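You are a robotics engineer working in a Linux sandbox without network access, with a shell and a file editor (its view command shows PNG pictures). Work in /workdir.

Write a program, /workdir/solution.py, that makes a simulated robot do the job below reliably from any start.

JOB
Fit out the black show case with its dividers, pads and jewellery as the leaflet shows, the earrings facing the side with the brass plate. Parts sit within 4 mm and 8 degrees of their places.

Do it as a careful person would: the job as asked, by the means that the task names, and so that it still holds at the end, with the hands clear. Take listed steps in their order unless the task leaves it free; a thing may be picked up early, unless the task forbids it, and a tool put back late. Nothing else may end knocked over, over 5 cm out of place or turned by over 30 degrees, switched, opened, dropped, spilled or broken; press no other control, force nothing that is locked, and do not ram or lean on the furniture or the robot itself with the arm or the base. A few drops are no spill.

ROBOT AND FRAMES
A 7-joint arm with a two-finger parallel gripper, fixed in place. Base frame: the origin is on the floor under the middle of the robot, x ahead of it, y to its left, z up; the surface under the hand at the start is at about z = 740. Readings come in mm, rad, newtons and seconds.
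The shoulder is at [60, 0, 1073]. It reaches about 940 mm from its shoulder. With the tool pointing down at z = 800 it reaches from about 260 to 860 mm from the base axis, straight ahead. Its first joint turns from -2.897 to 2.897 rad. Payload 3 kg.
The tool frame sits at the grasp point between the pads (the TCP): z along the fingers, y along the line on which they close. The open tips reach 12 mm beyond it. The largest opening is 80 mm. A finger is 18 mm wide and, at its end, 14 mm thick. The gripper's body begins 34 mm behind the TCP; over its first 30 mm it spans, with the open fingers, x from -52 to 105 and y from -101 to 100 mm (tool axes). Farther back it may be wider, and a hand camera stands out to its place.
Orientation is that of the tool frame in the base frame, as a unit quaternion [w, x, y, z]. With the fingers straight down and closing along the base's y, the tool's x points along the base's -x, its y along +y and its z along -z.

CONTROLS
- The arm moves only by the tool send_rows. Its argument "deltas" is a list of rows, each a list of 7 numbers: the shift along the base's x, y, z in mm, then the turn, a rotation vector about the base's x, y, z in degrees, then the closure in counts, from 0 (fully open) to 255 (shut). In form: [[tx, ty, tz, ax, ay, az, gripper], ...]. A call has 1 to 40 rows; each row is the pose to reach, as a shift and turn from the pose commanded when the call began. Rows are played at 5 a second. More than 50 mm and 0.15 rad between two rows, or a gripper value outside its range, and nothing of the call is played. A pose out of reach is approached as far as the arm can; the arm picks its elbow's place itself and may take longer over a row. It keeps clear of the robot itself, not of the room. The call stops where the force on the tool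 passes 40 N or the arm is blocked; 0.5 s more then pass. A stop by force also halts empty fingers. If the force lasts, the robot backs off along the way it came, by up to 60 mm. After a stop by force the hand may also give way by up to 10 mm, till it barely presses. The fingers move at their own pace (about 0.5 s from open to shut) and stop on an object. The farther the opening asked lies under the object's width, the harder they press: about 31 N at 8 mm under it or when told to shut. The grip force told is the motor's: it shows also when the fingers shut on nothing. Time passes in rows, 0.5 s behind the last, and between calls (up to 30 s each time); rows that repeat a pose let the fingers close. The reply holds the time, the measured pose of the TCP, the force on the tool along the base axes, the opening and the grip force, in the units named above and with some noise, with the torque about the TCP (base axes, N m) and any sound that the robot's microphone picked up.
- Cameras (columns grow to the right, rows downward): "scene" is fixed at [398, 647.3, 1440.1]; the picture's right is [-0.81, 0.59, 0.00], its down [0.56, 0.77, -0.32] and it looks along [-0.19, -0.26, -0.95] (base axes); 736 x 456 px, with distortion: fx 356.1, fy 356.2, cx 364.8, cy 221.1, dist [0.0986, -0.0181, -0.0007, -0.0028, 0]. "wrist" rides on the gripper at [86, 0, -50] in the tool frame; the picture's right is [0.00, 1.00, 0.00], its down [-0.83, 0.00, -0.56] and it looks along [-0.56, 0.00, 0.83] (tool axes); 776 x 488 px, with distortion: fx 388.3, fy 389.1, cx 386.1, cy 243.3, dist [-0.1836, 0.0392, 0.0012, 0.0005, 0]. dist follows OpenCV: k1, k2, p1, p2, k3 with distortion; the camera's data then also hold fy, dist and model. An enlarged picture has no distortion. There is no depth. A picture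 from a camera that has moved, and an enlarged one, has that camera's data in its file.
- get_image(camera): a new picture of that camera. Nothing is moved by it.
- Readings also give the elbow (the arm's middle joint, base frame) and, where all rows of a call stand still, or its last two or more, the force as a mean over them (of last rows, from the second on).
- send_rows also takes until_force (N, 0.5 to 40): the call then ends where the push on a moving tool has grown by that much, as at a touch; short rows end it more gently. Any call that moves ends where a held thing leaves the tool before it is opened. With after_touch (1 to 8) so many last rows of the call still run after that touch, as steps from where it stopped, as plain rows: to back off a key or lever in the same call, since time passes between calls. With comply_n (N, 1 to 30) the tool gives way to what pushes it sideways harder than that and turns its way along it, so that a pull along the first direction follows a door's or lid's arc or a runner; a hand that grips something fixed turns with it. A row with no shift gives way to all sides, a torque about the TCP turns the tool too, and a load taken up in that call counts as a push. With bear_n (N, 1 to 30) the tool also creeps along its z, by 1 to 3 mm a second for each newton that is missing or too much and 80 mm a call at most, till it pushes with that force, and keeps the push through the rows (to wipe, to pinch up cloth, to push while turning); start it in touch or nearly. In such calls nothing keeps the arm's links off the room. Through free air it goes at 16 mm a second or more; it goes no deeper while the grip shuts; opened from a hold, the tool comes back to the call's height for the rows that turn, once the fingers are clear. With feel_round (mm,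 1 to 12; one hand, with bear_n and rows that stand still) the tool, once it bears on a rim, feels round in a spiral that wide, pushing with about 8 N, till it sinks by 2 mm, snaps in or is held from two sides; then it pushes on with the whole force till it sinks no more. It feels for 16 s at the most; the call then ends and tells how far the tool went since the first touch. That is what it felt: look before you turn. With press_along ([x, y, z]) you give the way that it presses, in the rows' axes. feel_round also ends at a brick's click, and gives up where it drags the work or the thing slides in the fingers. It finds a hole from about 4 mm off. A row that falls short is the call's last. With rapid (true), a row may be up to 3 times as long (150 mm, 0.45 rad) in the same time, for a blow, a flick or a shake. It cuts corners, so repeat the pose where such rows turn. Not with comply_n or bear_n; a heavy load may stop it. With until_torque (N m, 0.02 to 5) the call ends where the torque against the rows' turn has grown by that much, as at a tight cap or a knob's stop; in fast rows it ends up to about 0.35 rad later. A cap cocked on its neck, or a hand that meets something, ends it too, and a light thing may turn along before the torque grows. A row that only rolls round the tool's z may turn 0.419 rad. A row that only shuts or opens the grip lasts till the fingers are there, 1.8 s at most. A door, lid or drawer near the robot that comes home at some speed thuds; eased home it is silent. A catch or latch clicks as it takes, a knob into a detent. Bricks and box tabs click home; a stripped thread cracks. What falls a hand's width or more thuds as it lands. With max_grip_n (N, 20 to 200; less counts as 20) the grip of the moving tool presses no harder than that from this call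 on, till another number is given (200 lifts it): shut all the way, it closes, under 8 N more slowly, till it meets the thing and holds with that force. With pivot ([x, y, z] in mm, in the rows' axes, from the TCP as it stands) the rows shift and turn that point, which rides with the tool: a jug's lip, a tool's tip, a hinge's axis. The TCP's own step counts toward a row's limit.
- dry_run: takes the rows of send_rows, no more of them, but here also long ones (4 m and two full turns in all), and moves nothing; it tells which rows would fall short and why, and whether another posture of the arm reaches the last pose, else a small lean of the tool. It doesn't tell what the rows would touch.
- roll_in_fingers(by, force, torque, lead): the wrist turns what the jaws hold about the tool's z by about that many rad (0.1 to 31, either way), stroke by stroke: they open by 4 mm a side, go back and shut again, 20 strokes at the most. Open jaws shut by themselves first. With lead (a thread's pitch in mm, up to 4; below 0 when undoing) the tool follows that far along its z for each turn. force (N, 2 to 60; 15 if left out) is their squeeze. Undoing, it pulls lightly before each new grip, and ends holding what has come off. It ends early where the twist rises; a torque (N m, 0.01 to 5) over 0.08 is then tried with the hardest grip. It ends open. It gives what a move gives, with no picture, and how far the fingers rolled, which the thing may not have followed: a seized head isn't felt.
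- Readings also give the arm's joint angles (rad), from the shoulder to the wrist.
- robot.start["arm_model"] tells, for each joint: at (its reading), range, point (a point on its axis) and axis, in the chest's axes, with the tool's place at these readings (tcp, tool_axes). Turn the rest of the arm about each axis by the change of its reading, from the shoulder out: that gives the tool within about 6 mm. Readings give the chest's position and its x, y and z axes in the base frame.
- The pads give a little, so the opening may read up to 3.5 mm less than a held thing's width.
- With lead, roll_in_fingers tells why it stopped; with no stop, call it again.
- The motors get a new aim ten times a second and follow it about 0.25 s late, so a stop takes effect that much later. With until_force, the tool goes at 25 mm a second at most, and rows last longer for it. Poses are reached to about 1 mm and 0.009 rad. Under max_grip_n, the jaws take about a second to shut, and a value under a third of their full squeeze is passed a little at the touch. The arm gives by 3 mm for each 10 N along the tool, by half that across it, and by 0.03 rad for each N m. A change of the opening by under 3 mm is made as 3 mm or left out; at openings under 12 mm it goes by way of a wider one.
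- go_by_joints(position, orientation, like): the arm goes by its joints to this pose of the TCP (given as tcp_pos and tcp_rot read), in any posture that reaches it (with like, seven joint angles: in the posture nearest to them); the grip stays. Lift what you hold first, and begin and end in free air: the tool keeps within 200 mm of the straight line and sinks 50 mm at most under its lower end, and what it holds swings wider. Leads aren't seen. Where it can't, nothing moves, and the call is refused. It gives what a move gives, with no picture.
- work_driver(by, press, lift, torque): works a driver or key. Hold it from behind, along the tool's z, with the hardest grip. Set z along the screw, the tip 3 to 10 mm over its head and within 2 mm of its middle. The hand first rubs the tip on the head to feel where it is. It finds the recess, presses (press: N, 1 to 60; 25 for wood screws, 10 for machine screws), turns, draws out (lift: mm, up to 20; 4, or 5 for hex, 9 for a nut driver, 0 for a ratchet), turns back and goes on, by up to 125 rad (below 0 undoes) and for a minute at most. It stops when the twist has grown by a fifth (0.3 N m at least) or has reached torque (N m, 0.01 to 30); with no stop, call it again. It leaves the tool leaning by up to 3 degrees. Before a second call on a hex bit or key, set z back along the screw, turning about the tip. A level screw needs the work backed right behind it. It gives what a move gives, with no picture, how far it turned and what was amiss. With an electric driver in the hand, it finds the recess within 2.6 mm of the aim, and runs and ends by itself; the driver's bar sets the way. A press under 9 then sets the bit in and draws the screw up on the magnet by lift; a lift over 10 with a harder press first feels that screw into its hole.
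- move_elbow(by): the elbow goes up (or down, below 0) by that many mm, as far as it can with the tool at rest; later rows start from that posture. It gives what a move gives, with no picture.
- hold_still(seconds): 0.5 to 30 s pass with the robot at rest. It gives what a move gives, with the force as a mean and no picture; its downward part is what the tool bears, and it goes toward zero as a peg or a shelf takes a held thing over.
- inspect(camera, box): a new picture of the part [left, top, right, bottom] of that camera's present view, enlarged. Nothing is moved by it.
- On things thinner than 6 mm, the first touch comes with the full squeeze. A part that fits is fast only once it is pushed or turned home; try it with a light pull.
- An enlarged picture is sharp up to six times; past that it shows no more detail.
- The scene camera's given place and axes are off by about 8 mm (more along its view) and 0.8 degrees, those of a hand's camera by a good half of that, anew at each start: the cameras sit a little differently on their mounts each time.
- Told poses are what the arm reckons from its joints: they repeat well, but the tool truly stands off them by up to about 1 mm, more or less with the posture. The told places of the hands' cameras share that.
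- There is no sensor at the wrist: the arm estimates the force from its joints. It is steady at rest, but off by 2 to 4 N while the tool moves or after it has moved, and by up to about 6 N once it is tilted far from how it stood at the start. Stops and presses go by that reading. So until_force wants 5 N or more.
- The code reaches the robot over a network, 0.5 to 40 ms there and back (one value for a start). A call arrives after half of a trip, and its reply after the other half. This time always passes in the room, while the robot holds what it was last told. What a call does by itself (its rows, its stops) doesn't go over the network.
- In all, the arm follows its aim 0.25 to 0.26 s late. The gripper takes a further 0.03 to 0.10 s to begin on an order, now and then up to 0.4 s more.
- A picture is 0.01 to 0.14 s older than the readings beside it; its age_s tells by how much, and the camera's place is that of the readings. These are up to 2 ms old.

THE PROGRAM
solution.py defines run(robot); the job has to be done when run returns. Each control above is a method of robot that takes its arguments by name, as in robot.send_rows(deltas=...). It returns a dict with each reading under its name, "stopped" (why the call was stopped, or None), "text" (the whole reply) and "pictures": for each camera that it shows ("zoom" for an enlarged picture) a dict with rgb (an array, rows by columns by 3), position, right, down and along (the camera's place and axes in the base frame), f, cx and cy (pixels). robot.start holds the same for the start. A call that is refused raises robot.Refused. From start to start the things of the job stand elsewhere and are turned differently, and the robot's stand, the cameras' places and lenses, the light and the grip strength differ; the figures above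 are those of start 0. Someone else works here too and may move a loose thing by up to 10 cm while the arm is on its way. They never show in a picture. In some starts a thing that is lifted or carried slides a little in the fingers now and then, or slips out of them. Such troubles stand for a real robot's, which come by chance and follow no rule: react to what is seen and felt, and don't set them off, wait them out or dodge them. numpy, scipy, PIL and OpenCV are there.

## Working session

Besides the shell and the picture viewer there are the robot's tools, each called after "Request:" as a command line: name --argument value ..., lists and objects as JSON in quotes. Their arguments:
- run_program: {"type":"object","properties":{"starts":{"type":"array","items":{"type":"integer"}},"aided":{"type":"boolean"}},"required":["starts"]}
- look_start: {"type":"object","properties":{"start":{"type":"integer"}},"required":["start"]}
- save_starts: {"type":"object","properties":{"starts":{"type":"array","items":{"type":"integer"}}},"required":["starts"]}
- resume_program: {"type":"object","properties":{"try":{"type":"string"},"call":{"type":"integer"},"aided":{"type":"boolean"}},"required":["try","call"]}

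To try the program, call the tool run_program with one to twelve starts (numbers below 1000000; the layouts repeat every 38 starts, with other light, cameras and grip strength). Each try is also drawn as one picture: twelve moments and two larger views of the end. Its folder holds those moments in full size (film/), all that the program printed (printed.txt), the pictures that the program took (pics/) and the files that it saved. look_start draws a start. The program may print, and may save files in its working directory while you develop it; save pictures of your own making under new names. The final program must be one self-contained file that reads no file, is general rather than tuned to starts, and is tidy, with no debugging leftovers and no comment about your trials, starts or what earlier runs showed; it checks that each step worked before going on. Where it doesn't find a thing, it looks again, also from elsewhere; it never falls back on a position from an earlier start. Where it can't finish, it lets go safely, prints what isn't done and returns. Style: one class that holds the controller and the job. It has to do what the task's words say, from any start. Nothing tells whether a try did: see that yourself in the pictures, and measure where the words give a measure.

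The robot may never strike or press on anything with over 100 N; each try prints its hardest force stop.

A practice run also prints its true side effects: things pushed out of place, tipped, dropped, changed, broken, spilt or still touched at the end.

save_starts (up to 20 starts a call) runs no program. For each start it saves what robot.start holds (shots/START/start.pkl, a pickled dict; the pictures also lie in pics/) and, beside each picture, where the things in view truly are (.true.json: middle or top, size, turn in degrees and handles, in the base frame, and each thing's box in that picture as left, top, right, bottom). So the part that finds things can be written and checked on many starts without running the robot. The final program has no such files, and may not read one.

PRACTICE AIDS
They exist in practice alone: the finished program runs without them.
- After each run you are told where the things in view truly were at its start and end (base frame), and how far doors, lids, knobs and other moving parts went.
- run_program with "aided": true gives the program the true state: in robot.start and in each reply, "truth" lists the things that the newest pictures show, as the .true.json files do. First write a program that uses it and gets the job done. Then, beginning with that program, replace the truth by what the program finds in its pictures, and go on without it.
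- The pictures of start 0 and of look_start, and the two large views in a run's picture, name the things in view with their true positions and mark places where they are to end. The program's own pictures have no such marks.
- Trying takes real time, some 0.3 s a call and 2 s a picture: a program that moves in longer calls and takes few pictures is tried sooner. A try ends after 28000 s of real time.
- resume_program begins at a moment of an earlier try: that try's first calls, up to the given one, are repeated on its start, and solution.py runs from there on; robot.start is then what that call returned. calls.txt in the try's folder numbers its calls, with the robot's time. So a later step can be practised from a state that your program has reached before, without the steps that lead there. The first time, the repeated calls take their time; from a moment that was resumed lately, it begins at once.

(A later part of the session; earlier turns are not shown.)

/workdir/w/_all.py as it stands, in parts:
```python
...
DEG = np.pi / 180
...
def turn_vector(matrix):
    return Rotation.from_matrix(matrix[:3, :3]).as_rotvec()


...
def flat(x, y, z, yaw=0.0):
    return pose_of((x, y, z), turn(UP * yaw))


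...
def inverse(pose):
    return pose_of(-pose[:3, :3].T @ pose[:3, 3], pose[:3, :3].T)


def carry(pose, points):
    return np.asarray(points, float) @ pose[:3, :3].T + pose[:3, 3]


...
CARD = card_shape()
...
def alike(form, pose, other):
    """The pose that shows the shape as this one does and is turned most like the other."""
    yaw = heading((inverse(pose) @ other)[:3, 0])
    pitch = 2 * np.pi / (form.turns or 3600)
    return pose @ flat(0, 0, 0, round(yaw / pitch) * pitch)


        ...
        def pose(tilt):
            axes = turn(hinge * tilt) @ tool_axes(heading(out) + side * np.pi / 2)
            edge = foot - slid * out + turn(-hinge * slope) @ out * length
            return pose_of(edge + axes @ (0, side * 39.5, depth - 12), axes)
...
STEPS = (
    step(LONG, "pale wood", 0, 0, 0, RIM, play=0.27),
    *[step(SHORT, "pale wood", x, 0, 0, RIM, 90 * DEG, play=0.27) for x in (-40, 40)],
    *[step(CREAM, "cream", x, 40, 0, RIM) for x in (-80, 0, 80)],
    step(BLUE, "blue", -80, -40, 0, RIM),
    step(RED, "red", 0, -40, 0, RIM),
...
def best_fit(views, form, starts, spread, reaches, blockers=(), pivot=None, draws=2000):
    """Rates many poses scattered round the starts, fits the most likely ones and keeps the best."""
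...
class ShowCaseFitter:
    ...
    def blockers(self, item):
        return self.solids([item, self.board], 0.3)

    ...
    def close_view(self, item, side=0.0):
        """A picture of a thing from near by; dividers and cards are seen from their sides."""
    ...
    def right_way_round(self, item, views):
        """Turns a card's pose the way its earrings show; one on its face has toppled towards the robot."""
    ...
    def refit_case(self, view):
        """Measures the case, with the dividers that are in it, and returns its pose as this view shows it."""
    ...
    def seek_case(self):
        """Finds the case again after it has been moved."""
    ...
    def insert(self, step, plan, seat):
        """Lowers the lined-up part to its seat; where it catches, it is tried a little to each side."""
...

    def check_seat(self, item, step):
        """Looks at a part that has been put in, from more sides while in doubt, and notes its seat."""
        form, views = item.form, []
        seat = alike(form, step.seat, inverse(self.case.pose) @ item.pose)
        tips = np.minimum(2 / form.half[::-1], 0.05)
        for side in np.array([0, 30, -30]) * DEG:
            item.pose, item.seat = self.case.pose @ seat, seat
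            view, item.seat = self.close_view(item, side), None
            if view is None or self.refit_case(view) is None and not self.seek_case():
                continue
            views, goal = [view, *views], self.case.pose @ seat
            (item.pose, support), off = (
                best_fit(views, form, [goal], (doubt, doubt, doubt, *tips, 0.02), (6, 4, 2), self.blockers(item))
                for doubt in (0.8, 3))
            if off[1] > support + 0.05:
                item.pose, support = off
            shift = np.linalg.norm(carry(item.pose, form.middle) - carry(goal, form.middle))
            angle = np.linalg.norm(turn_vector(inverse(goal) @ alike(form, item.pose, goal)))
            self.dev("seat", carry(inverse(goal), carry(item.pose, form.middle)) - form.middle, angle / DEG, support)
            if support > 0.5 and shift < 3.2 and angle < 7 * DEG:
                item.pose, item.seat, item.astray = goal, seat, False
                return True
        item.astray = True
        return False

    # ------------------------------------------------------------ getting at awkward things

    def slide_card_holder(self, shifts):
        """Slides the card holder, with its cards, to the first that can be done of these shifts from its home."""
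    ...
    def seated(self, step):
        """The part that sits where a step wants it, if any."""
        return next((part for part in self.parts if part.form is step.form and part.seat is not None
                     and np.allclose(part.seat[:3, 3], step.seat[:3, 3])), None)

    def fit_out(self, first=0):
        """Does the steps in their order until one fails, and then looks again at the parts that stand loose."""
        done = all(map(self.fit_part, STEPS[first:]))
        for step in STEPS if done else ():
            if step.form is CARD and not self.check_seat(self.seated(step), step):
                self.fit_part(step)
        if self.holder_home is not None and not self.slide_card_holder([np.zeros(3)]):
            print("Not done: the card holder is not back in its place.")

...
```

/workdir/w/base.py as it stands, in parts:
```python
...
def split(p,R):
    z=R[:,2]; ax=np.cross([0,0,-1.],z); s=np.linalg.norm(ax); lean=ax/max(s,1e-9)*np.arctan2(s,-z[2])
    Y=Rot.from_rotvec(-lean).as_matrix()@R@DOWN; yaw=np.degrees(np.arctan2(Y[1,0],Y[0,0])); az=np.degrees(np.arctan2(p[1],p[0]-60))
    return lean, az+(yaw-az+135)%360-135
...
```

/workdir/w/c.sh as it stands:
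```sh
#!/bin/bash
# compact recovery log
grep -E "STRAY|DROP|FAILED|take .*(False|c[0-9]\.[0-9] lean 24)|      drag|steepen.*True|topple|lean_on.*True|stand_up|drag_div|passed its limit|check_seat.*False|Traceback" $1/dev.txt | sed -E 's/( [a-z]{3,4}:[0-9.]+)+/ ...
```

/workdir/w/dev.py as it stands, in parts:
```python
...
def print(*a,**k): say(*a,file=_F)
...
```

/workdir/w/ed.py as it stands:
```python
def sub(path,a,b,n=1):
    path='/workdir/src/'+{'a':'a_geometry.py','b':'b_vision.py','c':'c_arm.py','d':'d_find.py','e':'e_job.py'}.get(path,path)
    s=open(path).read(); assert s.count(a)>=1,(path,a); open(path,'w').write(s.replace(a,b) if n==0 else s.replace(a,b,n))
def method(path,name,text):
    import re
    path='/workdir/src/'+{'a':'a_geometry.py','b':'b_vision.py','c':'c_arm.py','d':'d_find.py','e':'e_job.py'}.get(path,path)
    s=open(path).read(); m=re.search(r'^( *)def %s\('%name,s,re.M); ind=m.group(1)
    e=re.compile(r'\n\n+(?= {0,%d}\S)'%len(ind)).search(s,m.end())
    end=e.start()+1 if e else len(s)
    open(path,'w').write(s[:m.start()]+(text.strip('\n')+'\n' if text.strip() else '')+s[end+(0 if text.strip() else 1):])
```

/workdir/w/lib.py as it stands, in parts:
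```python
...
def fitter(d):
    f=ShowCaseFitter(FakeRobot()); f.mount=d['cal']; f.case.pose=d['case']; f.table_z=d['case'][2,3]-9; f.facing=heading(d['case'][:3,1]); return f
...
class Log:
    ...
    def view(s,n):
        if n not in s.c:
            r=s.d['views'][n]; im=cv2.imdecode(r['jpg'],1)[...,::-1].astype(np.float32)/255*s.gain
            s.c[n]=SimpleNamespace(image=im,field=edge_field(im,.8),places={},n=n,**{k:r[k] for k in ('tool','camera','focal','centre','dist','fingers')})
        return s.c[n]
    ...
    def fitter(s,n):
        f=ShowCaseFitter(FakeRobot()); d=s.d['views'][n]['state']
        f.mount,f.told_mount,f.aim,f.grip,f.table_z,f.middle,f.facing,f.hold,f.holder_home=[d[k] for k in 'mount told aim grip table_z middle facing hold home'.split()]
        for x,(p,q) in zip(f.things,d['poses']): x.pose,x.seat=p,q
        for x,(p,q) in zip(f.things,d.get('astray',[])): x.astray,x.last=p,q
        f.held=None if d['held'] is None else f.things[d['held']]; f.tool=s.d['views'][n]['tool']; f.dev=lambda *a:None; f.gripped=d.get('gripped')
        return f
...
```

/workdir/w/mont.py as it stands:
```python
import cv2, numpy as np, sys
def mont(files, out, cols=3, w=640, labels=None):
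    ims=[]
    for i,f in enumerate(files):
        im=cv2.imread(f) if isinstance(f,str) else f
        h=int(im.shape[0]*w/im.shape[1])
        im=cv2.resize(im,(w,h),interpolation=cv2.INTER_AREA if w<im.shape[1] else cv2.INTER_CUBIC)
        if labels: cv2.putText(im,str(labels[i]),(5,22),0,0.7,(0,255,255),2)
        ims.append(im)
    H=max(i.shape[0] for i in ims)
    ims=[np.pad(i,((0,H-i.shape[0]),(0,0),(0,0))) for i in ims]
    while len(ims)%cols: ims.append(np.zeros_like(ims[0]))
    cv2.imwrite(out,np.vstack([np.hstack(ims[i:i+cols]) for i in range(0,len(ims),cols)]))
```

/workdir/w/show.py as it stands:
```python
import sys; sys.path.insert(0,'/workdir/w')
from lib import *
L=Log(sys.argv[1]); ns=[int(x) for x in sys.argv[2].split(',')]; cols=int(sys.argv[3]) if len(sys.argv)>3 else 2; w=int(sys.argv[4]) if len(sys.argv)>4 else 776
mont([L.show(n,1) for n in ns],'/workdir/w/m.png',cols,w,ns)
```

```bash
cd /workdir; cat src/c_arm.py; python - <<'E'
import glob,re,collections
import numpy as np
S=collections.defaultdict(list)
for f in sorted(glob.glob('runs/0[2-4]*/dev.txt')):
    L=open(f).read().split('\n'); last=None
    for l in L:
        m=re.match(r'\s+seat \[(.*)\] (\S+) (\S+)',l)
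        if m: last=float(m.group(3))
        m=re.match(r'\s+check_seat .* (\S+)/(.*) -> True',l)
        if m and last: S[m.group(1)+'/'+m.group(2)].append((last,f[5:17]))
for k,v in S.items():
    a=np.array([x[0] for x in v]); print(k,len(a),np.percentile(a,[0,5,25,50]).round(2),sorted(v)[:3])
E
```

```text
# ---------------------------------------------------------------- the controller and the job

def thing(form, colour=None):
    """Something on the table; seat is its pose in the case's axes once it has been put in.

    A thing that has gone astray may lie anyhow; last is the point where it was last known to be.
    """
    name = form.kind if colour in (None, form.kind) else f"{colour} {form.kind}"
    return SimpleNamespace(name=name, form=form, colour=colour, pose=None, seat=None, astray=False, last=None)


def suits(part, step):
    return part.form is step.form and part.colour == step.colour


class ShowCaseFitter:
    """Moves the arm, keeps track of the things on the table and does the job."""

    def __init__(self, robot):
        self.robot = robot
        self.grip = 0
        self.note(robot.start)
        self.aim = self.tool
        picture = robot.start["pictures"]["wrist"]
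        self.told_mount = inverse(self.tool) @ pose_of(picture["position"], self.camera_axes(picture))
        self.mount, self.gain = self.told_mount, np.ones(3, np.float32)
        model = robot.start["arm_model"]
        self.shoulder = np.add(robot.start["chest position"], model["point"][1])
        low, high = model["range"][6]
        self.yaw_range = (-high + 0.1, -low - 0.1)

        self.table_z, self.middle = TABLE_Z, None
        self.facing = heading(self.tool[:3, 3] - self.shoulder)
        self.case, self.board, self.leaflet = thing(CASE), thing(BOARD, "cloth"), thing(LEAFLET)
        self.divider_holder, self.card_holder = thing(DIVIDER_HOLDER, "wood"), thing(CARD_HOLDER, "wood")
        self.parts = [thing(step.form, step.colour) for step in STEPS]
        self.things = [self.case, self.board, self.leaflet, self.divider_holder, self.card_holder, *self.parts]
        self.held = self.hold = self.gripped = None
        self.holder_home, self.blocked = None, []

    # ------------------------------------------------------------ readings

    def note(self, reply):
        w, x, y, z = reply["tcp_rot"]
        self.tool = pose_of(reply["tcp_pos"], Rotation.from_quat([x, y, z, w]).as_matrix())
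        self.force = np.array(reply["force"], float)
        self.opening, self.stopped = reply["grip_width"], reply["stopped"]
        self.elbow, self.joints = np.array(reply["elbow"]), reply["joint angles"]

    @staticmethod
    def camera_axes(picture):
        axes = np.array([picture["right"], picture["down"], picture["along"]]).T
        return Rotation.from_matrix(axes).as_matrix()

    def look(self):
        """A picture of the hand camera, with the arm at rest."""
        self.note(self.robot.hold_still(seconds=0.5))
        picture = self.robot.get_image(camera="wrist")["pictures"]["wrist"]
        # The camera's axes are told more finely than the tool's.
        self.tool = pose_of(self.tool[:3, 3], self.camera_axes(picture) @ self.told_mount[:3, :3].T)
        if np.linalg.norm((self.tool - self.aim)[:3, 3]) > 2.5:
            self.aim = self.tool
        image = picture["rgb"].astype(np.float32) / 255 * self.gain
        return SimpleNamespace(
            image=image, field=edge_field(image, 0.8), tool=self.tool, camera=self.tool @ self.mount,
            focal=np.array([picture["f"], picture.get("fy", picture["f"])]),
            centre=np.array([picture["cx"], picture["cy"]]), dist=picture.get("dist", np.zeros(5)), places={},
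            fingers=[placed(box(*corners), self.tool, 1.2) for corners in finger_boxes(self.opening)])

    # ------------------------------------------------------------ reach and clearance

    def lean_and_yaw(self, pose):
        """Splits the tool's turn; the yaw is unwrapped the way the last joint can go."""
        lean = swing(-UP, pose[:3, 2])
        middle = heading(pose[:3, 3] - self.shoulder) + np.mean(self.yaw_range)
        yaw = heading((turn(-lean) @ pose[:3, :3] @ TOOL_DOWN)[:, 0])
        return lean, middle + wrapped(yaw - middle)

    def arm_shape(self, pose):
        """The distance from the shoulder to the wrist, and the angle of the sixth joint."""
        arm = pose[:3, 3] - 207 * pose[:3, 2] - self.shoulder
        along = arm @ pose[:3, 2]
        across = np.linalg.norm(arm - along * pose[:3, 2]) - 88
        stretch = np.hypot(across, along)
        forearm = np.arccos(np.clip((392.8 ** 2 + stretch ** 2 - 326.6 ** 2) / (2 * 392.8 * stretch), -1, 1))
        return stretch, np.arctan2(across, along) - forearm - 0.2115

    def in_reach(self, pose):
        yaw = self.lean_and_yaw(pose)[1] - heading(pose[:3, 3] - self.shoulder)
        stretch, bend = self.arm_shape(pose)
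        return 195 < stretch < 710 and bend > -0.45 and self.yaw_range[0] < yaw < self.yaw_range[1]

    def reaches(self, *poses):
        """Asks the arm whether it can go through these poses."""
        path = [pose for start, end in zip((self.aim, *poses), poses)
                for pose in self.between(start, end, 300, 0.8)]
        try:
            return "fall short" not in self.robot.dry_run(deltas=self.rows(path))["text"]
        except self.robot.Refused:
            return False

    def solids(self, without=(), grow=0.0):
        """What is known to stand in the room, less these things and the one in the hand."""
        return [placed(solid, item.pose, grow) for item in self.things
                if item.pose is not None and not any(item is other for other in (self.held, *without))
                for solid in item.form.solids]

    def room(self, poses, points, without=()):
        """How far points that ride with the tool stay clear of everything at these poses."""
        points = np.vstack([carry(pose, points) for pose in poses])
        # Little is known of the room beyond the ends of the board, so the hand keeps out of it.
        beyond = 0 if self.board.pose is None else np.abs(carry(inverse(self.board.pose), points)[:, 0]).max()
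        return min(gap(points, self.solids(without)), points[:, 2].min() - self.table_z, BOARD.half[0] + 140 - beyond)

    def hand_points(self):
        load = [carry(self.hold, self.held.form.edges[:, :3])] if self.held else []
        return np.vstack([HAND_BODY, finger_points(self.opening)[::3], *load])

    # ------------------------------------------------------------ motion

    def between(self, start, end, step=45.0, angle=0.14):
        """Poses along a straight line, as far apart as two rows may be."""
        (lean0, yaw0), (lean1, yaw1) = self.lean_and_yaw(start), self.lean_and_yaw(end)
        shift = end[:3, 3] - start[:3, 3]
        count = np.ceil(max(np.linalg.norm(shift) / step, 1,
                            (np.linalg.norm(lean1 - lean0) + abs(yaw1 - yaw0)) / angle))
        return [pose_of(start[:3, 3] + k * shift,
                        turn(lean0 + k * (lean1 - lean0)) @ tool_axes(yaw0 + k * (yaw1 - yaw0)))
                for k in np.arange(1, count + 1) / count]

    def rows(self, poses):
        return [[*map(float, pose[:3, 3] - self.aim[:3, 3]),
                 *map(float, turn_vector(pose[:3, :3] @ self.aim[:3, :3].T) / DEG), self.grip]
                for pose in poses]

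    def follow(self, poses, **options):
        """Plays the poses as rows and tells whether the arm got to the last one."""
        for first in range(0, len(poses), 40):
            part = poses[first:first + 40]
            reply = self.robot.send_rows(deltas=self.rows(part), **options)
            self.note(reply)
            self.aim = self.tool if self.stopped else part[-1]
            if self.stopped or "out of reach" in reply["text"]:
                return False
        return True

    def move(self, pose, step=45.0, **options):
        return self.follow(self.between(self.aim, pose, step), **options)

    def rise(self, height, step=10.0, **options):
        return self.move(shifted(self.aim, UP * height), step, **options)

    def open_to(self, opening, shift=0.0):
        grip = int(np.clip(round(255 * (1 - opening / 80)), 0, 255))
        if grip != self.grip:
            self.grip = grip
            self.follow([shifted(self.aim, shift)])

    def ahead(self, distance, height, axes):
        """A pose above the table, in front of the shoulder."""
        return pose_of(self.shoulder * (1, 1, 0) + turn(UP * self.facing) @ (distance, 0, self.table_z + height), axes)

    def retreat(self):
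        """Takes the hand high above the near side of the table, and the arm into its plain posture."""
        rest = self.ahead(380, 300, tool_axes(self.facing))
        self.rise(max(0.0, self.table_z + 160 - self.aim[2, 3]), 20)
        self.move(pose_of(rest[:3, 3], self.aim[:3, :3]))
        x, y, z, w = Rotation.from_matrix(rest[:3, :3]).as_quat().tolist()
        with suppress(self.robot.Refused):
            self.note(self.robot.go_by_joints(position=rest[:3, 3].tolist(), orientation=[w, x, y, z],
                                              like=[float(self.facing), -0.4, 0, 2.6, 0, 0.9, 0]))
            self.aim = self.tool if self.stopped else rest
            self.dev("retreat", self.tool, rest, self.joints)

    def travel(self, pose):
        """Goes up, across and down to a pose, as low as the things on the way allow."""
        points, step = self.hand_points(), 35.0 if self.held else 45.0

        def raised(corner, height):
            return shifted(corner, UP * max(0.0, self.table_z + height - carry(corner, points)[:, 2].min()))

        for hubs, height in product(((), (self.aim, pose)), range(64, 200, 22)):
            corners = [raised(corner, height) for corner in
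                       (self.aim, *[self.ahead(480, 120, end[:3, :3]) for end in hubs], pose)]
            across = [p for start, end in zip(corners, corners[1:]) for p in self.between(start, end, step)]
            needed = min(14, self.room(corners[:1], points) - 1, self.room(corners[-1:], points) - 1)
            if all(map(self.in_reach, across)) and self.room(across, points) > max(needed, 4):
                return self.follow(self.between(self.aim, corners[0], 20) + across
                                   + self.between(corners[-1], pose, 20))
        return False

    def lift_elbow(self):
        """Brings the elbow back up when it has wandered to a side."""
        aside = unit(np.cross(UP, self.tool[:3, 3] - 207 * self.tool[:3, 2] - self.shoulder))
        if abs(aside @ (self.elbow - self.shoulder)) > 70:
            self.dev("elbow", aside @ (self.elbow - self.shoulder))
            self.note(self.robot.move_elbow(by=300))
            self.dev("elbow", aside @ (self.elbow - self.shoulder), self.tool, self.aim)

    def camera_pose(self, target, distance, yaw, slant):
        """The tool's pose that has the camera look at a point, slant off the vertical."""
        axes = tool_axes(yaw, slant - np.arccos(self.mount[2, 2]))
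        return pose_of(target - axes @ carry(self.mount, (0, -0.08 * distance, distance)), axes)

    def view_of(self, target, distance, yaws, slants=(30, 38, 46, 54, 62, 20, 10), without=()):
        """A picture of a point from the first of these sides that the hand can get to."""
        if abs(self.joints[2]) > 0.8 and not self.held:
            # The upper arm has twisted round, which would soon bring the first joint to its limit.
            self.retreat()
        for yaw, slant in product(yaws, slants):
            pose = self.camera_pose(np.array(target), distance, yaw, slant * DEG)
            eye = carry(pose, self.mount[:3, 3])
            if (self.in_reach(pose) and self.room([pose], self.hand_points()) > 14
                    and not hidden(eye, np.array([target]) + 8 * UP, self.solids(without, -1))[0]
                    and self.reaches(pose) and self.travel(pose)):
                self.lift_elbow()
                return self.look()
        return None
long/pale wood 43 [0.93 0.96 0.98 0.99] [(0.931, '020_start214'), (0.957, '036_start271'), (0.958, '040_start303')]
short/pale wood 73 [0.91 0.95 0.98 0.99] [(0.907, '020_start214'), (0.929, '022_start265'), (0.943, '022_start265')]
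cream/cream 97 [0.77 0.81 0.86 0.9 ] [(0.772, '020_start217'), (0.802, '020_start214'), (0.803, '022_start257')]
blue/blue 62 [0.77 0.77 0.81 0.83] [(0.766, '020_start217'), (0.768, '020_start199'), (0.769, '036_start254')]
red/red 30 [0.66 0.69 0.71 0.73] [(0.655, '022_start251'), (0.684, '020_start190'), (0.692, '020_start205')]
bangle/silver 30 [0.67 0.68 0.71 0.73] [(0.669, '020_start217'), (0.675, '022_start261'), (0.676, '040_start318')]
ring/gold 30 [0.84 0.85 0.88 0.92] [(0.839, '022_start265'), (0.842, '022_start251'), (0.859, '020_start217')]
bangle/gold 30 [0.61 0.69 0.71 0.72] [(0.61, '020_start205'), (0.684, '022_start254'), (0.688, '040_start303')]
ring/silver 29 [0.8  0.82 0.87 0.89] [(0.799, '036_start254'), (0.818, '020_start217'), (0.821, '022_start251')]
card/black 27 [0.69 0.69 0.75 0.88] [(0.691, '039_start251'), (0.693, '022_start251'), (0.698, '036_start271')]
card/teal 30 [0.56 0.77 0.82 0.89] [(0.558, '040_start315'), (0.773, '022_start251'), (0.775, '022_start251')]
card/pink 32 [0.67 0.71 0.84 0.89] [(0.674, '022_start264'), (0.68, '040_start301'), (0.743, '022_start263')]
```

```bash
cd /workdir; cat w/ed.py; cat > /tmp/t5.py <<'E'
import sys,glob,re; sys.path.insert(0,'/workdir/w')
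from lib import *
for run in sorted(glob.glob('/workdir/runs/0[2-4]*_start*')):
    try: txt=open(run+'/dev.txt').read(); L=Log(run.split('/')[-1])
    except Exception as e: continue
    for m in re.finditer(r'check_seat (\w+) card .* -> True .* v(\d+)',txt):
        n=int(m.group(2))
        if L.d['views'][n]['jpg'] is None: continue
        f=L.fitter(n); it=[p for p in f.parts if p.form is CARD and p.colour==m.group(1)][0]; v=L.view(n)
        if it.seat is None: continue
        f.refit_case(v); goal=f.case.pose@it.seat; tips=np.minimum(2/CARD.half[::-1],.05)
        a=best_fit([v],CARD,[goal],(.8,.8,.8,*tips,.02),(6,4,2),f.blockers(it))
        b=best_fit([v],CARD,[goal@flat(x,0,0) for x in (0,-8,8,-16,16)],(3,3,3,*tips,.02),(6,4,2),f.blockers(it))
        p,su=b if b[1]>a[1]+.05 else a
        it.pose=p; f.right_way_round(it,[v])
        T=[t for t in (L.d['views'][n]['truth'] or []) if 'card' in t['name'] and it.colour in t['name']]
        tr=carry(inverse(goal),T[0]['centre'])-CARD.middle if T else None
        off=carry(inverse(goal),carry(p,CARD.middle))-CARD.middle
        flip=not np.allclose(it.pose,p)
        if flip or np.linalg.norm(off)>2.8 or su<.7 or (tr is not None and abs(tr[0]-off[0])>1): print(run[-12:],n,it.colour,off,'%.2f %.2f'%(a[1],b[1]),'truth',tr,'FLIP'*flip,flush=True)
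        else: print('.',end='',flush=True)
E
OMP_NUM_THREADS=1 timeout 560 python /tmp/t5.py
```

```text
def sub(path,a,b,n=1):
    path='/workdir/src/'+{'a':'a_geometry.py','b':'b_vision.py','c':'c_arm.py','d':'d_find.py','e':'e_job.py'}.get(path,path)
    s=open(path).read(); assert s.count(a)>=1,(path,a); open(path,'w').write(s.replace(a,b) if n==0 else s.replace(a,b,n))
def method(path,name,text):
    import re
    path='/workdir/src/'+{'a':'a_geometry.py','b':'b_vision.py','c':'c_arm.py','d':'d_find.py','e':'e_job.py'}.get(path,path)
    s=open(path).read(); m=re.search(r'^( *)def %s\('%name,s,re.M); ind=m.group(1)
    e=re.compile(r'\n\n+(?= {0,%d}\S)'%len(ind)).search(s,m.end())
    end=e.start()+1 if e else len(s)
    open(path,'w').write(s[:m.start()]+(text.strip('\n')+'\n' if text.strip() else '')+s[end+(0 if text.strip() else 1):])
............022_start251 89 black [-0.59 -1.06 -0.37] 0.69 0.68 truth None 
........022_start254 125 black [-0.79 -1.34 -0.56] 0.69 0.70 truth None 
......................022_start261 114 pink [ 0.1  -3.11  0.01] 0.70 0.96 truth None 
................022_start264 98 teal [-0.63 -3.07 -0.15] 0.75 0.87 truth None 
022_start264 104 pink [-0.53 -0.9  -0.02] 0.62 0.67 truth None 
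.........031_start251 35 teal [-2.47 -1.51 -0.06] 0.87 0.88 truth [-1.74 -3.37  1.07] 
........040_start301 157 teal [ 0.25 -1.37  0.02] 0.79 0.80 truth [-0.79 -3.19 -0.23] 
040_start301 170 pink [-0.95 -1.98 -0.2 ] 0.68 0.68 truth [-2.28 -4.39 -0.23] 
...040_start315 157 teal [-8.95 -1.19 -0.25] 0.50 0.88 truth [-8.96 -2.02  0.52] 
..
```

```bash
cd /workdir; for s in 312 318 321; do echo "== $s"; bash w/c.sh runs/040_start$s 2600; done
```

```text
== 312
DROP pale wood short row 3 at [411 256 828] call 100| S pale t0 [3 -90 32] T z772 t0|DROP black row 7 at [519 394 882] call 444| S black t85 [27 80 42] T z781 t85| drag [67 -17 0] lag[-0 1 -2]| S black t93 [95 63 41] T z780 t93| drag [70 0 0] lag[-0 0 -17]| S black t92 [94 64 41] T z780 t92| drag [30 17 0] lag[-0 -0 -4]| S black t88 [96 71 41] T z779 t88| drag [60 -34 0] lag[0 0 -13]| S black t92 [96 64 41] T z780 t92| drag [17 30 -0] lag[-0 -0 -2]| S black t89 [96 84 41] T z779 t89| take black c3 -> False open 22 v124| S black t90 [94 103 39] T z777 t90| drag [0 -35 0] lag[0 0 -1]| S black t90 [91 90 39] T z777 t90| drag [35 -60 0] lag[0 0 -2]| S black t90 [96 83 41] T z779 t89| take black c3 -> True open 0 v145| S black t90 [88 111 38] T z777 t90| drag [0 -35 0] lag[1 0 -1]| S black t90 [89 86 38] T z777 t90| take black c9 -> False open 22 v167| S black t90 [87 107 38] T z777 t90| drag [-17 -30 0] lag[1 0 -1]| S black t90 [75 92 38] T z777 t90| drag [-33 -9 -0] lag[0 -0 -1]| S black t90 [63 91 38] T z777 t90| drag [24 -24 0] lag[-0 -0 -2]| S black t90 [77 92 38] T z777 t90| drag [-24 -24 -0 ] lag[1 0 -2]| S black t90 [63 91 38] T z777 t90| drag [30 17 0] lag[0 -0 -1]| S black t90 [92 109 39] T z777 t90| drag [35 -60 0] lag[-0 1 -2]| S black t90 [93 92 38] T z777 t90| drag [60 -34 0] lag[-10 40 -1]| S black t90 [93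 91 38] T z777 t90| drag [70 0 0] lag[0 -0 -13]| S black t90 [94 91 38] T z777 t90| drag [-24 -24 -0 ] lag[0 0 -1]| S black t90 [77 94 38] T z777 t90| drag [-33 8 -0] lag[-0 -0 -1 ]| S black t90 [65 101 38] T z777 t90| drag [9 -33 0] lag[-0 1 -1]| S black t90 [69 90 38] T z777 t90| topple black -> False v213|FAILED black|DROP teal row 6 at [576 336 880] call 1491| S teal t90 [183 54 14] T z752 t90| drag [35 -60 0] lag[0 -0 -1]| S teal t90 [228 -10 13] T z752 t90| drag [18 -67 0] lag[-0 -0 -1]| S teal t90 [249 -77 14] T z752 t90| drag [18 -67 0] lag[0 0 -1]| S teal t90 [270 -149 13] T z752 t90| take teal c2 -> True open 0 v232| ! call 1791 40N| S teal t90 [269 -126 13] T z752 t90| drag [60 -27 0] lag[-0 0 -1]| S teal t90 [327 -151 13] T z752 t90| take teal c2 -> True open 0 v259| S teal t90 [326 -130 14] T z752 t90| drag [4 -23 0] lag[-0 0 -1]| S teal t90 [329 -142 14] T z752 t90| drag [1 -11 0] lag[-0 -0 -1]| S teal t90 [329 -147 14] T z752 t90| take teal c2 -> True open 0 v289| S teal t90 [327 -126 14] T z752 t90| drag [52 -27 0] lag[-0 0 -1]| S teal t90 [379 -152 14] T z752 t90| take teal c2 -> True open 0 v314| S teal t90 [377 -128 14] T z752 t90| drag [-47 -25 -0] lag[0 0 -1]| S teal t90 [326 -155 13] T z752 t90| take teal c2 -> True open 

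== 318
DROP black row 5 at [651 352 880] call 381| S black t80 [83 75 40] T z778 t81| take black c9 -> False open 22 v84| S black t90 [83 90 38] T z777 t90| drag [-25 -24 0] lag[1 1 -1]| S black t90 [65 88 39] T z777 t90| take black c9 -> False open 22 v90| S black t90 [65 101 38] T z777 t90| drag [24 -25 0] lag[-0 1 -1]| S black t90 [83 88 38] T z777 t90| drag [-34 -8 0] lag[0 -0 -1]| S black t90 [64 88 38] T z777 t90| drag [25 24 -0] lag[0 -0 -1]| S black t90 [91 113 38] T z777 t90| drag [33 -61 0] lag[-1 2 -5]| S black t90 [115 91 38] T z777 t90| drag [48 -50 0] lag[0 -0 -7]| S black t90 [120 80 38] T z777 t90| take black c9 -> False open 79 v112| S black t90 [120 80 38] T z777 t90| take black c9 -> False open 79 v114| S black t90 [120 80 37] T z777 t90| take black c9 -> False open 79 v116| S black t90 [120 80 38] T z777 t90| take black c9 -> False open 79 v118| S black t90 [120 80 38] T z777 t90| take black c9 -> False open 79 v120| S black t90 [120 80 38] T z777 t90| take black c9 -> False open 79 v122| S black t90 [120 80 38] T z777 t90| take black c9 -> False open 79 v124| S black t90 [120 80 38] T z777 t90| take black c9 -> False open 79 v126| S black t90 [120 80 38] T z777 t90| take black c9 -> False open 79 v128| S black t90 [120 80 38] T z777 t90| take black c9 -> False open 79 v130| S black t90 [120 80 38] T z777 t90| take black c9 -> False open 79 v132| S black t90 [120 80 38] T z777 t90| take black c9 -> False open 79 v134| S black t90 [120 80 38] T z777 t90| take black c9 -> False open 79 v136| S black t90 [120 80 38] T z777 t90| take black c9 -> False open 79 v138| S black t91 [120 80 37] T z777 t90| take black c9 -> False open 79 v140|FAILED black|DROP teal row 6 at [683 318 882] call 1162| S teal t90 [144 72 43] T z782 t90| take teal c2 -> False open 79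 v147| S teal t90 [144 72 43] T z782 t90| take teal c2 -> False open 79 v149| S teal t90 [144 73 44] T z782 t90| take teal c2 -> False open 79 v151| S teal t90 [144 72 44] T z782 t90| take teal c2 -> False open 79 v153| S teal t90 [144 72 44] T z782 t90| take teal c2 -> False open 79 v155| S teal t90 [144 72 44] T z782 t90| take teal c2 -> False open 79 v157| S teal t90 [144 73 44] T z782 t90| take teal c2 -> False open 79 v159| S teal t90 [144 72 44] T z782 t90| take teal c2 -> False open 79 v161| S teal t90 [144 72 44] T z782 t90| take teal c2 -> False open 79 v163| S teal t90 [144 73 44] T z782 t90| take teal c2 -> False open 79 v165| S teal t90 [144 73 44] T z782 t90| take teal c2 -> False open 79 v167| S teal t90 [144 73 44] T z782 t90| take teal c2 -> False open 79 v169| S teal t90 [144 73

== 321
DROP pale wood short row 7 at [485 485 832] call 136| S pale t80 [-32 -43 19] T z759 t80| stand_up pale wood short -> True v38| S pale t61 [-80 -177 6] T z747 t60| stand_up pale wood short -> True v40| S pale t1 [-80 -172 11] T z751 t0|DROP black row 5 at [688 436 894] call 550| S black t103 [186 72 19] T z757 t103| topple black -> False v118| S black t103 [186 72 19] T z757 t103| topple black -> False v120| S black t103 [186 72 19] T z757 t103| topple black -> False v122|FAILED black|DROP teal row 5 at [730 394 893] call 635| S teal t103 [243 68 19] T z757 t103| topple teal -> False v128| S teal t104 [243 68 18] T z757 t103| topple teal -> False v130| S teal t104 [243 68 19] T z757 t103| drag [-34 -0 -0] lag[0 -0 -3]| S teal t103 [221 61 18] T z756 t103| drag [-34 -0 -0] lag[14 -15 -3]| S teal t102 [218 60 18] T z756 t102| topple teal -> False v140|FAILED teal|DROP pink row 6 at [695 267 874] call 826| S pink t100 [283 19 19] T z760 t100| lean_on_holder pink/pink -> True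 v153| S pink t72 [62 -156 20] T z761 t72| take pink c8 -> True open 1 v155| check_seat pink/pink -> False v161| S pink t4 [65 38 54] T z794 t4| check_seat pink/pink -> False v166|
```

```bash
cd /workdir; python - <<'E'
import sys; sys.path.insert(0,'w')
from ed import *
method('e','check_seat','''
    def check_seat(self, item, step):
        """Looks at a part that has been put in, from more sides while in doubt, and notes its seat."""
        form, views = item.form, []
        seat = alike(form, step.seat, inverse(self.case.pose) @ item.pose)
        tips, slides = np.minimum(2 / form.half[::-1], 0.05), (0, -8, 8, -16, 16) if form is CARD else (0,)
        for side in np.array([0, 30, -30]) * DEG:
            item.pose, item.seat = self.case.pose @ seat, seat
            view, item.seat = self.close_view(item, side), None
            if view is None or self.refit_case(view) is None and not self.seek_case():
                continue
            views, goal = [view, *views], self.case.pose @ seat
            (item.pose, support), off = (
                best_fit(views, form, starts, (doubt, doubt, doubt, *tips, 0.02), (6, 4, 2), self.blockers(item))
                for doubt, starts in ((0.8, [goal]), (3, [goal @ flat(x, 0, 0) for x in slides])))
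            if off[1] > support + 0.05:
                item.pose, support = off
            if form is CARD:
                self.right_way_round(item, views)
            shift = np.linalg.norm(carry(item.pose, form.middle) - carry(goal, form.middle))
            angle = np.linalg.norm(turn_vector(inverse(goal) @ alike(form, item.pose, goal)))
            self.dev("seat", carry(inverse(goal), carry(item.pose, form.middle)) - form.middle, angle / DEG, support)
            if support > 0.5 and shift < 3.4 and angle < 7 * DEG:
                item.pose, item.seat, item.astray = goal, seat, False
                return True
        item.astray = True
        return False
''')
sub('e','''        """Does the steps in their order until one fails, and then looks again at the parts that stand loose."""
        done = all(map(self.fit_part, STEPS[first:]))
        for step in STEPS if done else ():
            if step.form is CARD and not self.check_seat(self.seated(step), step):
''','''        """Does the steps in their order until one fails, and then looks again at the jewellery on top."""
        done = all(map(self.fit_part, STEPS[first:]))
        for step in STEPS[-6:] if done else ():
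            if not self.check_seat(self.seated(step), step):
''')
E
grep -n -A14 "DROP teal" runs/040_start312/dev.txt | cut -c1-200 | head -20; grep -n -B4 -A8 "take teal" runs/040_start312/dev.txt | cut -c1-200 | sed -n 14,60p; grep -B6 -A3 "take .* card .*open 1.4" runs/040_start301/dev.txt | grep -E "STRAY|touch|take|drag" | cut -c1-200; tail -22 runs/040_start321/dev.txt | cut -c1-200; cat w/main_e10.py
```

```text
400:DROP teal card row 6 at [576.3 336.9 880.5] call 1491
401-   travel P(576.1 338.1 881.9 y-45.12 t180.0) -> False   v215
402-   line_up card/teal P(0.0 0.0 0.0 y-0.00 t0.0) -> None   v215
403-   put_in card/teal plan(c0.5 lean 0/0 yaw 135/135 open 22) -> False   v215
404-  STRAY teal card found [612.62 228.22 753.33] tilt 90 board [183.  54.  14.] truth ([612.0, 228.0, 752.0], 24.0, 90, [749.0, 754.0])
405-   ! call 1541 stopped in row 26: touch F [-0.6, -1.4, 0.2] open 0.0 at [611.6, 224.7, 766.9] 
406-      touch -0.926
407-      drag [ 35.27 -60.47   0.06] -1.2 -0.926 [ 0.35 -0.   -1.73]
408-   drag_towards teal card -2.36 -> True   v220
409-   view_of [595,161,760] 330 -> None   v220
410-  STRAY teal card found [598.82 151.22 753.15] tilt 90 board [228. -10.  13.] truth ([599.0, 151.0, 752.0], -39.0, 90, [749.0, 754.0])
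411-   ! call 1584 stopped in row 22: touch F [-0.6, -1.4, 2.0] open 0.0 at [597.1, 147.6, 766.4] 
412-      touch -1.25
413-      drag [ 18.42 -67.53   0.06] -0.11 -1.25 [-0.07 -0.34 -1.85]
414-   drag_towards teal card -2.36 -> True   v224
--
426-      retreat P(330.4 266.4 1040.1 y-135.59 t179.9) P(330.4 266.8 1039.9 y-135.36 t180.0) [0.759,-0.482,0.017,2.64]
427-  STRAY teal card found [530.26  23.79 753.1 ] tilt 90 board [ 270. -149.   13.] truth ([530.0, 24.0, 752.0], -47.0, 90, [749.0, 754.0])
428-   ! call 1651 stopped in row 14: touch F [-1.0, -3.4, 2.4] open 78.8 at [525.6, 19.2, 774.7] 
429-      touch 0.902
430:   take teal card plan(c2.9 lean 24/0 yaw -47/-45 open 22) -> True  open 0.9 v232
431-      held 0.644 0.644 P(0.0 -0.0 0.0 y-0.05 t0.1) P(0.0 -0.0 0.0 y-0.05 t0.1)
432-      pad 0.934 [-0.35  0.18 -0.06]
433-      miss [ -0.33   4.58 -32.31  -0.36   5.67 -32.39]
434-      held 0.64 0.64 P(0.0 -0.1 0.0 y0.01 t0.1) P(0.0 -0.1 0.0 y0.01 t0.1)
435-      pad 0.911 [-0.25  0.2   0.05]
436-      miss [-0.44  0.5  -0.17 -0.44  0.52 -0.3 ]
437-      held 0.636 0.636 P(0.0 -0.1 0.0 y0.03 t0.1) P(0.0 -0.1 0.0 y0.03 t0.1)
438-      pad 0.936 [-0.18  0.26 -0.09]
--
570-   view_of [569,-22.1,760] 330 -> None   v255
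571-  STRAY teal card found [568.29 -17.81 753.02] tilt 90 board [ 327. -151.   13.] truth ([568.0, -18.0, 752.0], -45.0, 90, [749.0, 754.0])
572-   ! call 1861 stopped in row 12: touch F [0.0, -1.0, 2.1] open 78.8 at [563.5, -23.0, 774.9] 
573-      touch 1.36
574:   take teal card plan(c2.9 lean 24/0 yaw -45/-44 open 22) -> True  open 0.9 v259
575-      held 0.579 0.579 P(0.0 -0.0 -0.0 y-0.07 t0.1) P(0.0 -0.0 -0.0 y-0.07 t0.1)
576-      pad 0.529 [-0.15  0.42  0.02]
577-      miss [ -0.07   0.38 -32.06  -0.07   0.24 -32.08]
578-      held 0.638 0.638 P(-0.0 -0.0 -0.0 y-0.29 t0.0) P(-0.0 -0.0 -0.0 y-0.29 t0.0)
579-      pad 0.473 [-0.3   0.25 -0.14]
580-      miss [-0.43 -0.23 -0.12 -0.43 -0.21 -0.15]
581-      held 0.64 0.64 P(-0.0 -0.0 -0.0 y-0.27 t0.0) P(-0.0 -0.0 -0.0 y-0.27 t0.0)
582-      pad 0.498 [-0.11  0.3  -0.23]
--
719-      retreat P(330.5 267.1 1040.0 y-135.48 t179.9) P(330.4 266.8 1039.9 y-135.36 t180.0) [0.763,-0.482,0.016,2.64]
720-  STRAY teal card found [572.75 -15.92 753.4 ] tilt 90 board [ 329. -147.   14.] truth ([573.0, -16.0, 752.0], -45.0, 90, [749.0, 754.0])
721-   ! call 2109 stopped in row 14: touch F [-1.2, -2.5, 3.6] open 79.0 at [566.9, -21.1, 775.8] 
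722-      touch 0.875
723:   take teal card plan(c2.9 lean 24/0 yaw -45/-44 open 22) -> True  open 0.9 v289
724-      held 0.571 0.571 P(0.0 -0.0 0.0 y-0.01 t0.1) P(0.0 -0.0 0.0 y-0.01 t0.1)
725-      pad 0.591 [-0.14  0.29 -0.09]
726-      miss [ -0.97  -0.15 -32.2   -0.97  -0.01 -32.37]
727-      held 0.634 0.634 P(-0.0 -0.0 -0.0 y-0.32 t0.0) P(-0.0 -0.0 -0.0 y-0.32 t0.0)
728-      pad 0.502 [-0.13  0.33 -0.07]
729-      miss [-0.86 -0.8  -0.08 -0.85 -1.11 -0.26]
730-      held 0.632 0.632 P(0.0 -0.0 0.0 y-0.32 t0.0) P(0.0 -0.0 0.0 y-0.32 t0.0)
731-      pad 0.5 [-0.14  0.32  0.  ]
--
858-      elbow 45.7 P(604.8 -54.7 865.1 y-136.15 t175.8) P(605.2 -54.7 865.9 y-136.38 t175.6)
859-  STRAY teal card found [604.88 -55.26 753.36] tilt 90 board [ 379. -152.   14.] truth ([605.0, -55.0, 752.0], -46.0, 90, [749.0, 754.0])
860-   ! call 2314 stopped in row 14: touch F [-1.7, -1.3, 3.9] open 78.6 at [599.0, -60.2, 775.8] 
861-      touch 1.05
  STRAY pink card found [577.05 458.05 794.26] tilt 4 board [65. 38. 54.] truth ([578.0, 459.0, 794.0], 127.0, 4, [762.0, 826.0])
      seat [ 6.14 -2.13  0.14] 4.01 0.96
      seat [ 6.11 -2.03  0.16] 4.22 0.897
      seat [ 6.1  -2.07  0.03] 4.3 0.851
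   check_seat pink card card/pink -> False card:0.47 card:0.90 case:0.93 case:0.93 card:0.45 card:0.85  v166
   take pink card plan(c0.3 lean 0/0 yaw 127/127 open 22) -> True card:0.87 card:0.87 card:0.45 open 1.2 v167
      held 0.638 0.638 P(0.0 0.2 0.0 y0.11 t0.1) P(0.0 0.2 0.0 y0.11 t0.1)
      pad 0.896 [ 0.36 -0.07 -0.72]
      miss [  0.33   0.73 -32.89   0.32   0.83 -32.84]
      held 0.641 0.641 P(0.0 0.2 0.0 y0.12 t0.1) P(0.0 0.2 0.0 y0.12 t0.1)
      pad 0.862 [ 0.29 -0.02 -0.69]
      miss [-0.75  0.9  -0.36 -0.74  0.6  -0.3 ]
      held 0.631 0.631 P(0.0 0.2 0.0 y0.13 t0.1) P(0.0 0.2 0.0 y0.13 t0.1)
      pad 0.874 [ 0.08  0.14 -0.57]
      miss [ 0.07  0.09 -0.14  0.07  0.18 -0.07]
   ! call 976 stopped in row 21: touch F [0.6, -0.6, -0.1] open 1.2 at [579.4, 452.6, 829.6] 
      insert None 0.707 [ 0.6 -0.6 -0.1]
   put_in card/pink plan(c0.3 lean 0/0 yaw 127/127 open 22) -> True card:0.64 case:0.89 case:0.88 card:0.63 case:0.88 case:0.88  v170
      seat [-0.14 -0.68  0.06] 1.48 0.976
   check_seat pink card card/pink -> True case:0.92 case:0.92 card:0.98 card:0.97  v171
   take wood card holder plan(c5.0 lean 16/16 yaw 133/133 open 48) -> True card:0.90 open 35.6 v173
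end t 1451 real 2083
def lay(s,place,tilt):
    item=s.held; p=place@pose_of((0,0,1.0),turn([tilt,0,0]))@inverse(s.hold)
    s.travel(shifted(p,20*UP)); s.move(p,3,until_force=6); s.held=None; s.open_to(78); s.robot.hold_still(seconds=1); s.rise(50); item.pose=None; item.astray=True; item.last=place[:3,3]
def main(s,first):
    ex=s.examine
    def examine(item):
        was=item.astray; v=ex(item)
        if was or item.astray:
            ts=[t for t in s.robot.truth or [] if item.colour+' earring' in t['name']]
            c=carry(item.pose,item.form.middle) if item.pose is not None else item.last; t=ts[0] if ts else None
            print('  STRAY',item.name,'found' if v else 'MISSING',c,'tilt %.0f'%(tilt_of(item.pose)/DEG if v else -1),'board',carry(inverse(s.board.pose),c).round(),'truth',t and (t['centre'],t['yaw'],t['tilt'],t['foot_top_z']))
        return v
    s.examine=examine; B=s.board.pose
    for step,place in ((STEPS[13],B@flat(172,62,9,-80*DEG)),(STEPS[14],B@flat(122,50,39,20*DEG))):
        item=s.choose(step); v=s.examine(item); plan=s.plan(item,[shifted(place,30*UP)]); s.take(item,plan,v); s.rise(14,3); lay(s,place,25*DEG)
        say(s.fit_part(step))
```

```bash
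cd /workdir; sed -n 438,470p runs/040_start312/dev.txt | grep -vE "held|pad|miss" | cut -c1-170; sed -n 470,568p runs/040_start312/dev.txt | grep -vE "held|pad|miss|insert None|insert \[" | cut -c1-170 | tail -14; OMP_NUM_THREADS=1 python w/show.py 040_start312 231,232,233,236 2 640
```

```text
   ! call 1672 stopped in row 7: touch F [-0.4, -2.9, 1.3] open 0.9 at [579.9, 341.9, 848.2] 
      insert None 19.4 [-0.4 -2.9  1.3]
   ! call 1673 stopped in row 5: touch F [-1.2, -2.2, 0.9] open 0.9 at [580.1, 342.3, 848.1] 
      insert None 19.3 [-1.2 -2.2  0.9]
   ! call 1675 stopped in row 6: touch F [0.5, -0.5, 2.2] open 0.9 at [580.4, 341.1, 848.1] 
      insert [0.8,0] 19.3 [ 0.5 -0.5  2.2]
   ! call 1677 stopped in row 7: touch F [-1.4, -1.9, 3.3] open 0.9 at [579.3, 342.3, 848.2] 
      insert [-0.8,0] 19.4 [-1.4 -1.9  3.3]
   ! call 1679 stopped in row 6: touch F [-1.2, -1.9, 3.1] open 0.9 at [580.1, 342.2, 848.0] 
      insert [0,0.8] 19.2 [-1.2 -1.9  3.1]
   ! call 1681 stopped in row 7: touch F [0.6, -2.4, 4.0] open 0.9 at [579.7, 341.6, 848.0] 
      insert [0,-0.8] 19.2 [ 0.6 -2.4  4. ]
   ! call 1683 stopped in row 6: touch F [-0.1, -1.9, 4.2] open 0.9 at [581.4, 342.2, 847.8] 
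      insert [0.8,0.8] 19 [-0.1 -1.9  4.2]
   ! call 1685 stopped in row 5: touch F [-1.2, -1.9, 2.0] open 0.9 at [578.7, 341.3, 848.0] 
      insert [-0.8,-0.8] 19.2 [-1.2 -1.9  2. ]
   ! call 1687 stopped in row 7: touch F [-1.7, -1.6, 2.5] open 0.9 at [580.2, 341.6, 848.0] 
      insert [0.8,-0.8] 19.2 [-1.7 -1.6  2.5]
   ! call 1689 stopped in row 7: touch F [-1.1, -2.8, 3.4] open 0.9 at [579.5, 343.2, 847.5] 
      insert [-0.8,0.8] 18.7 [-1.1 -2.8  3.4]
   ! call 1700 stopped in row 7: touch F [-1.6, -2.0, 1.7] open 0.9 at [580.1, 341.4, 847.3] 
      insert None 18.5 [-1.6 -2.   1.7]
   ! call 1776 stopped in row 5: touch F [-1.2, -2.1, 4.9] open 0.9 at [580.2, 342.1, 847.3] 
   ! call 1778 stopped in row 6: touch F [0.2, -1.5, 2.9] open 0.9 at [581.2, 342.4, 847.1] 
   ! call 1780 stopped in row 6: touch F [-1.0, -2.2, 3.3] open 0.9 at [579.8, 341.4, 847.4] 
   ! call 1782 stopped in row 6: touch F [-1.4, -1.7, 2.6] open 0.9 at [582.0, 342.3, 847.1] 
   ! call 1784 stopped in row 6: touch F [1.0, -1.4, 2.7] open 0.9 at [579.2, 341.3, 847.2] 
   ! call 1786 stopped in row 7: touch F [-1.0, -2.5, 1.3] open 0.9 at [580.7, 341.4, 847.4] 
   ! call 1788 stopped in row 6: touch F [-0.9, -2.6, 2.3] open 0.9 at [580.9, 342.4, 847.1] 
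   ! call 1791 stopped in row 9: the force on the tool passed its limit at 40 N (the readings are from after the stop); the commanded pose is now the measured one F [-0.2
   put_in card/teal plan(c2.9 lean 24/0 yaw -47/-45 open 22) -> False card:0.65 case:0.90 case:0.90 card:0.65 case:0.90 case:0.90  v249
   refit teal card 4 -> False card:0.18  v250
  STRAY teal card found [545.81  40.55 753.13] tilt 90 board [ 269. -126.   13.] truth ([546.0, 41.0, 752.0], -47.0, 90, [749.0, 754.0])
   ! call 1833 stopped in row 22: touch F [-0.7, -1.8, 1.9] open 0.0 at [547.2, 36.5, 766.7] 
      touch -0.926
      drag [ 60.53 -27.99   0.06] 0.0357 -0.926 [-0.21  0.4  -1.53]
```

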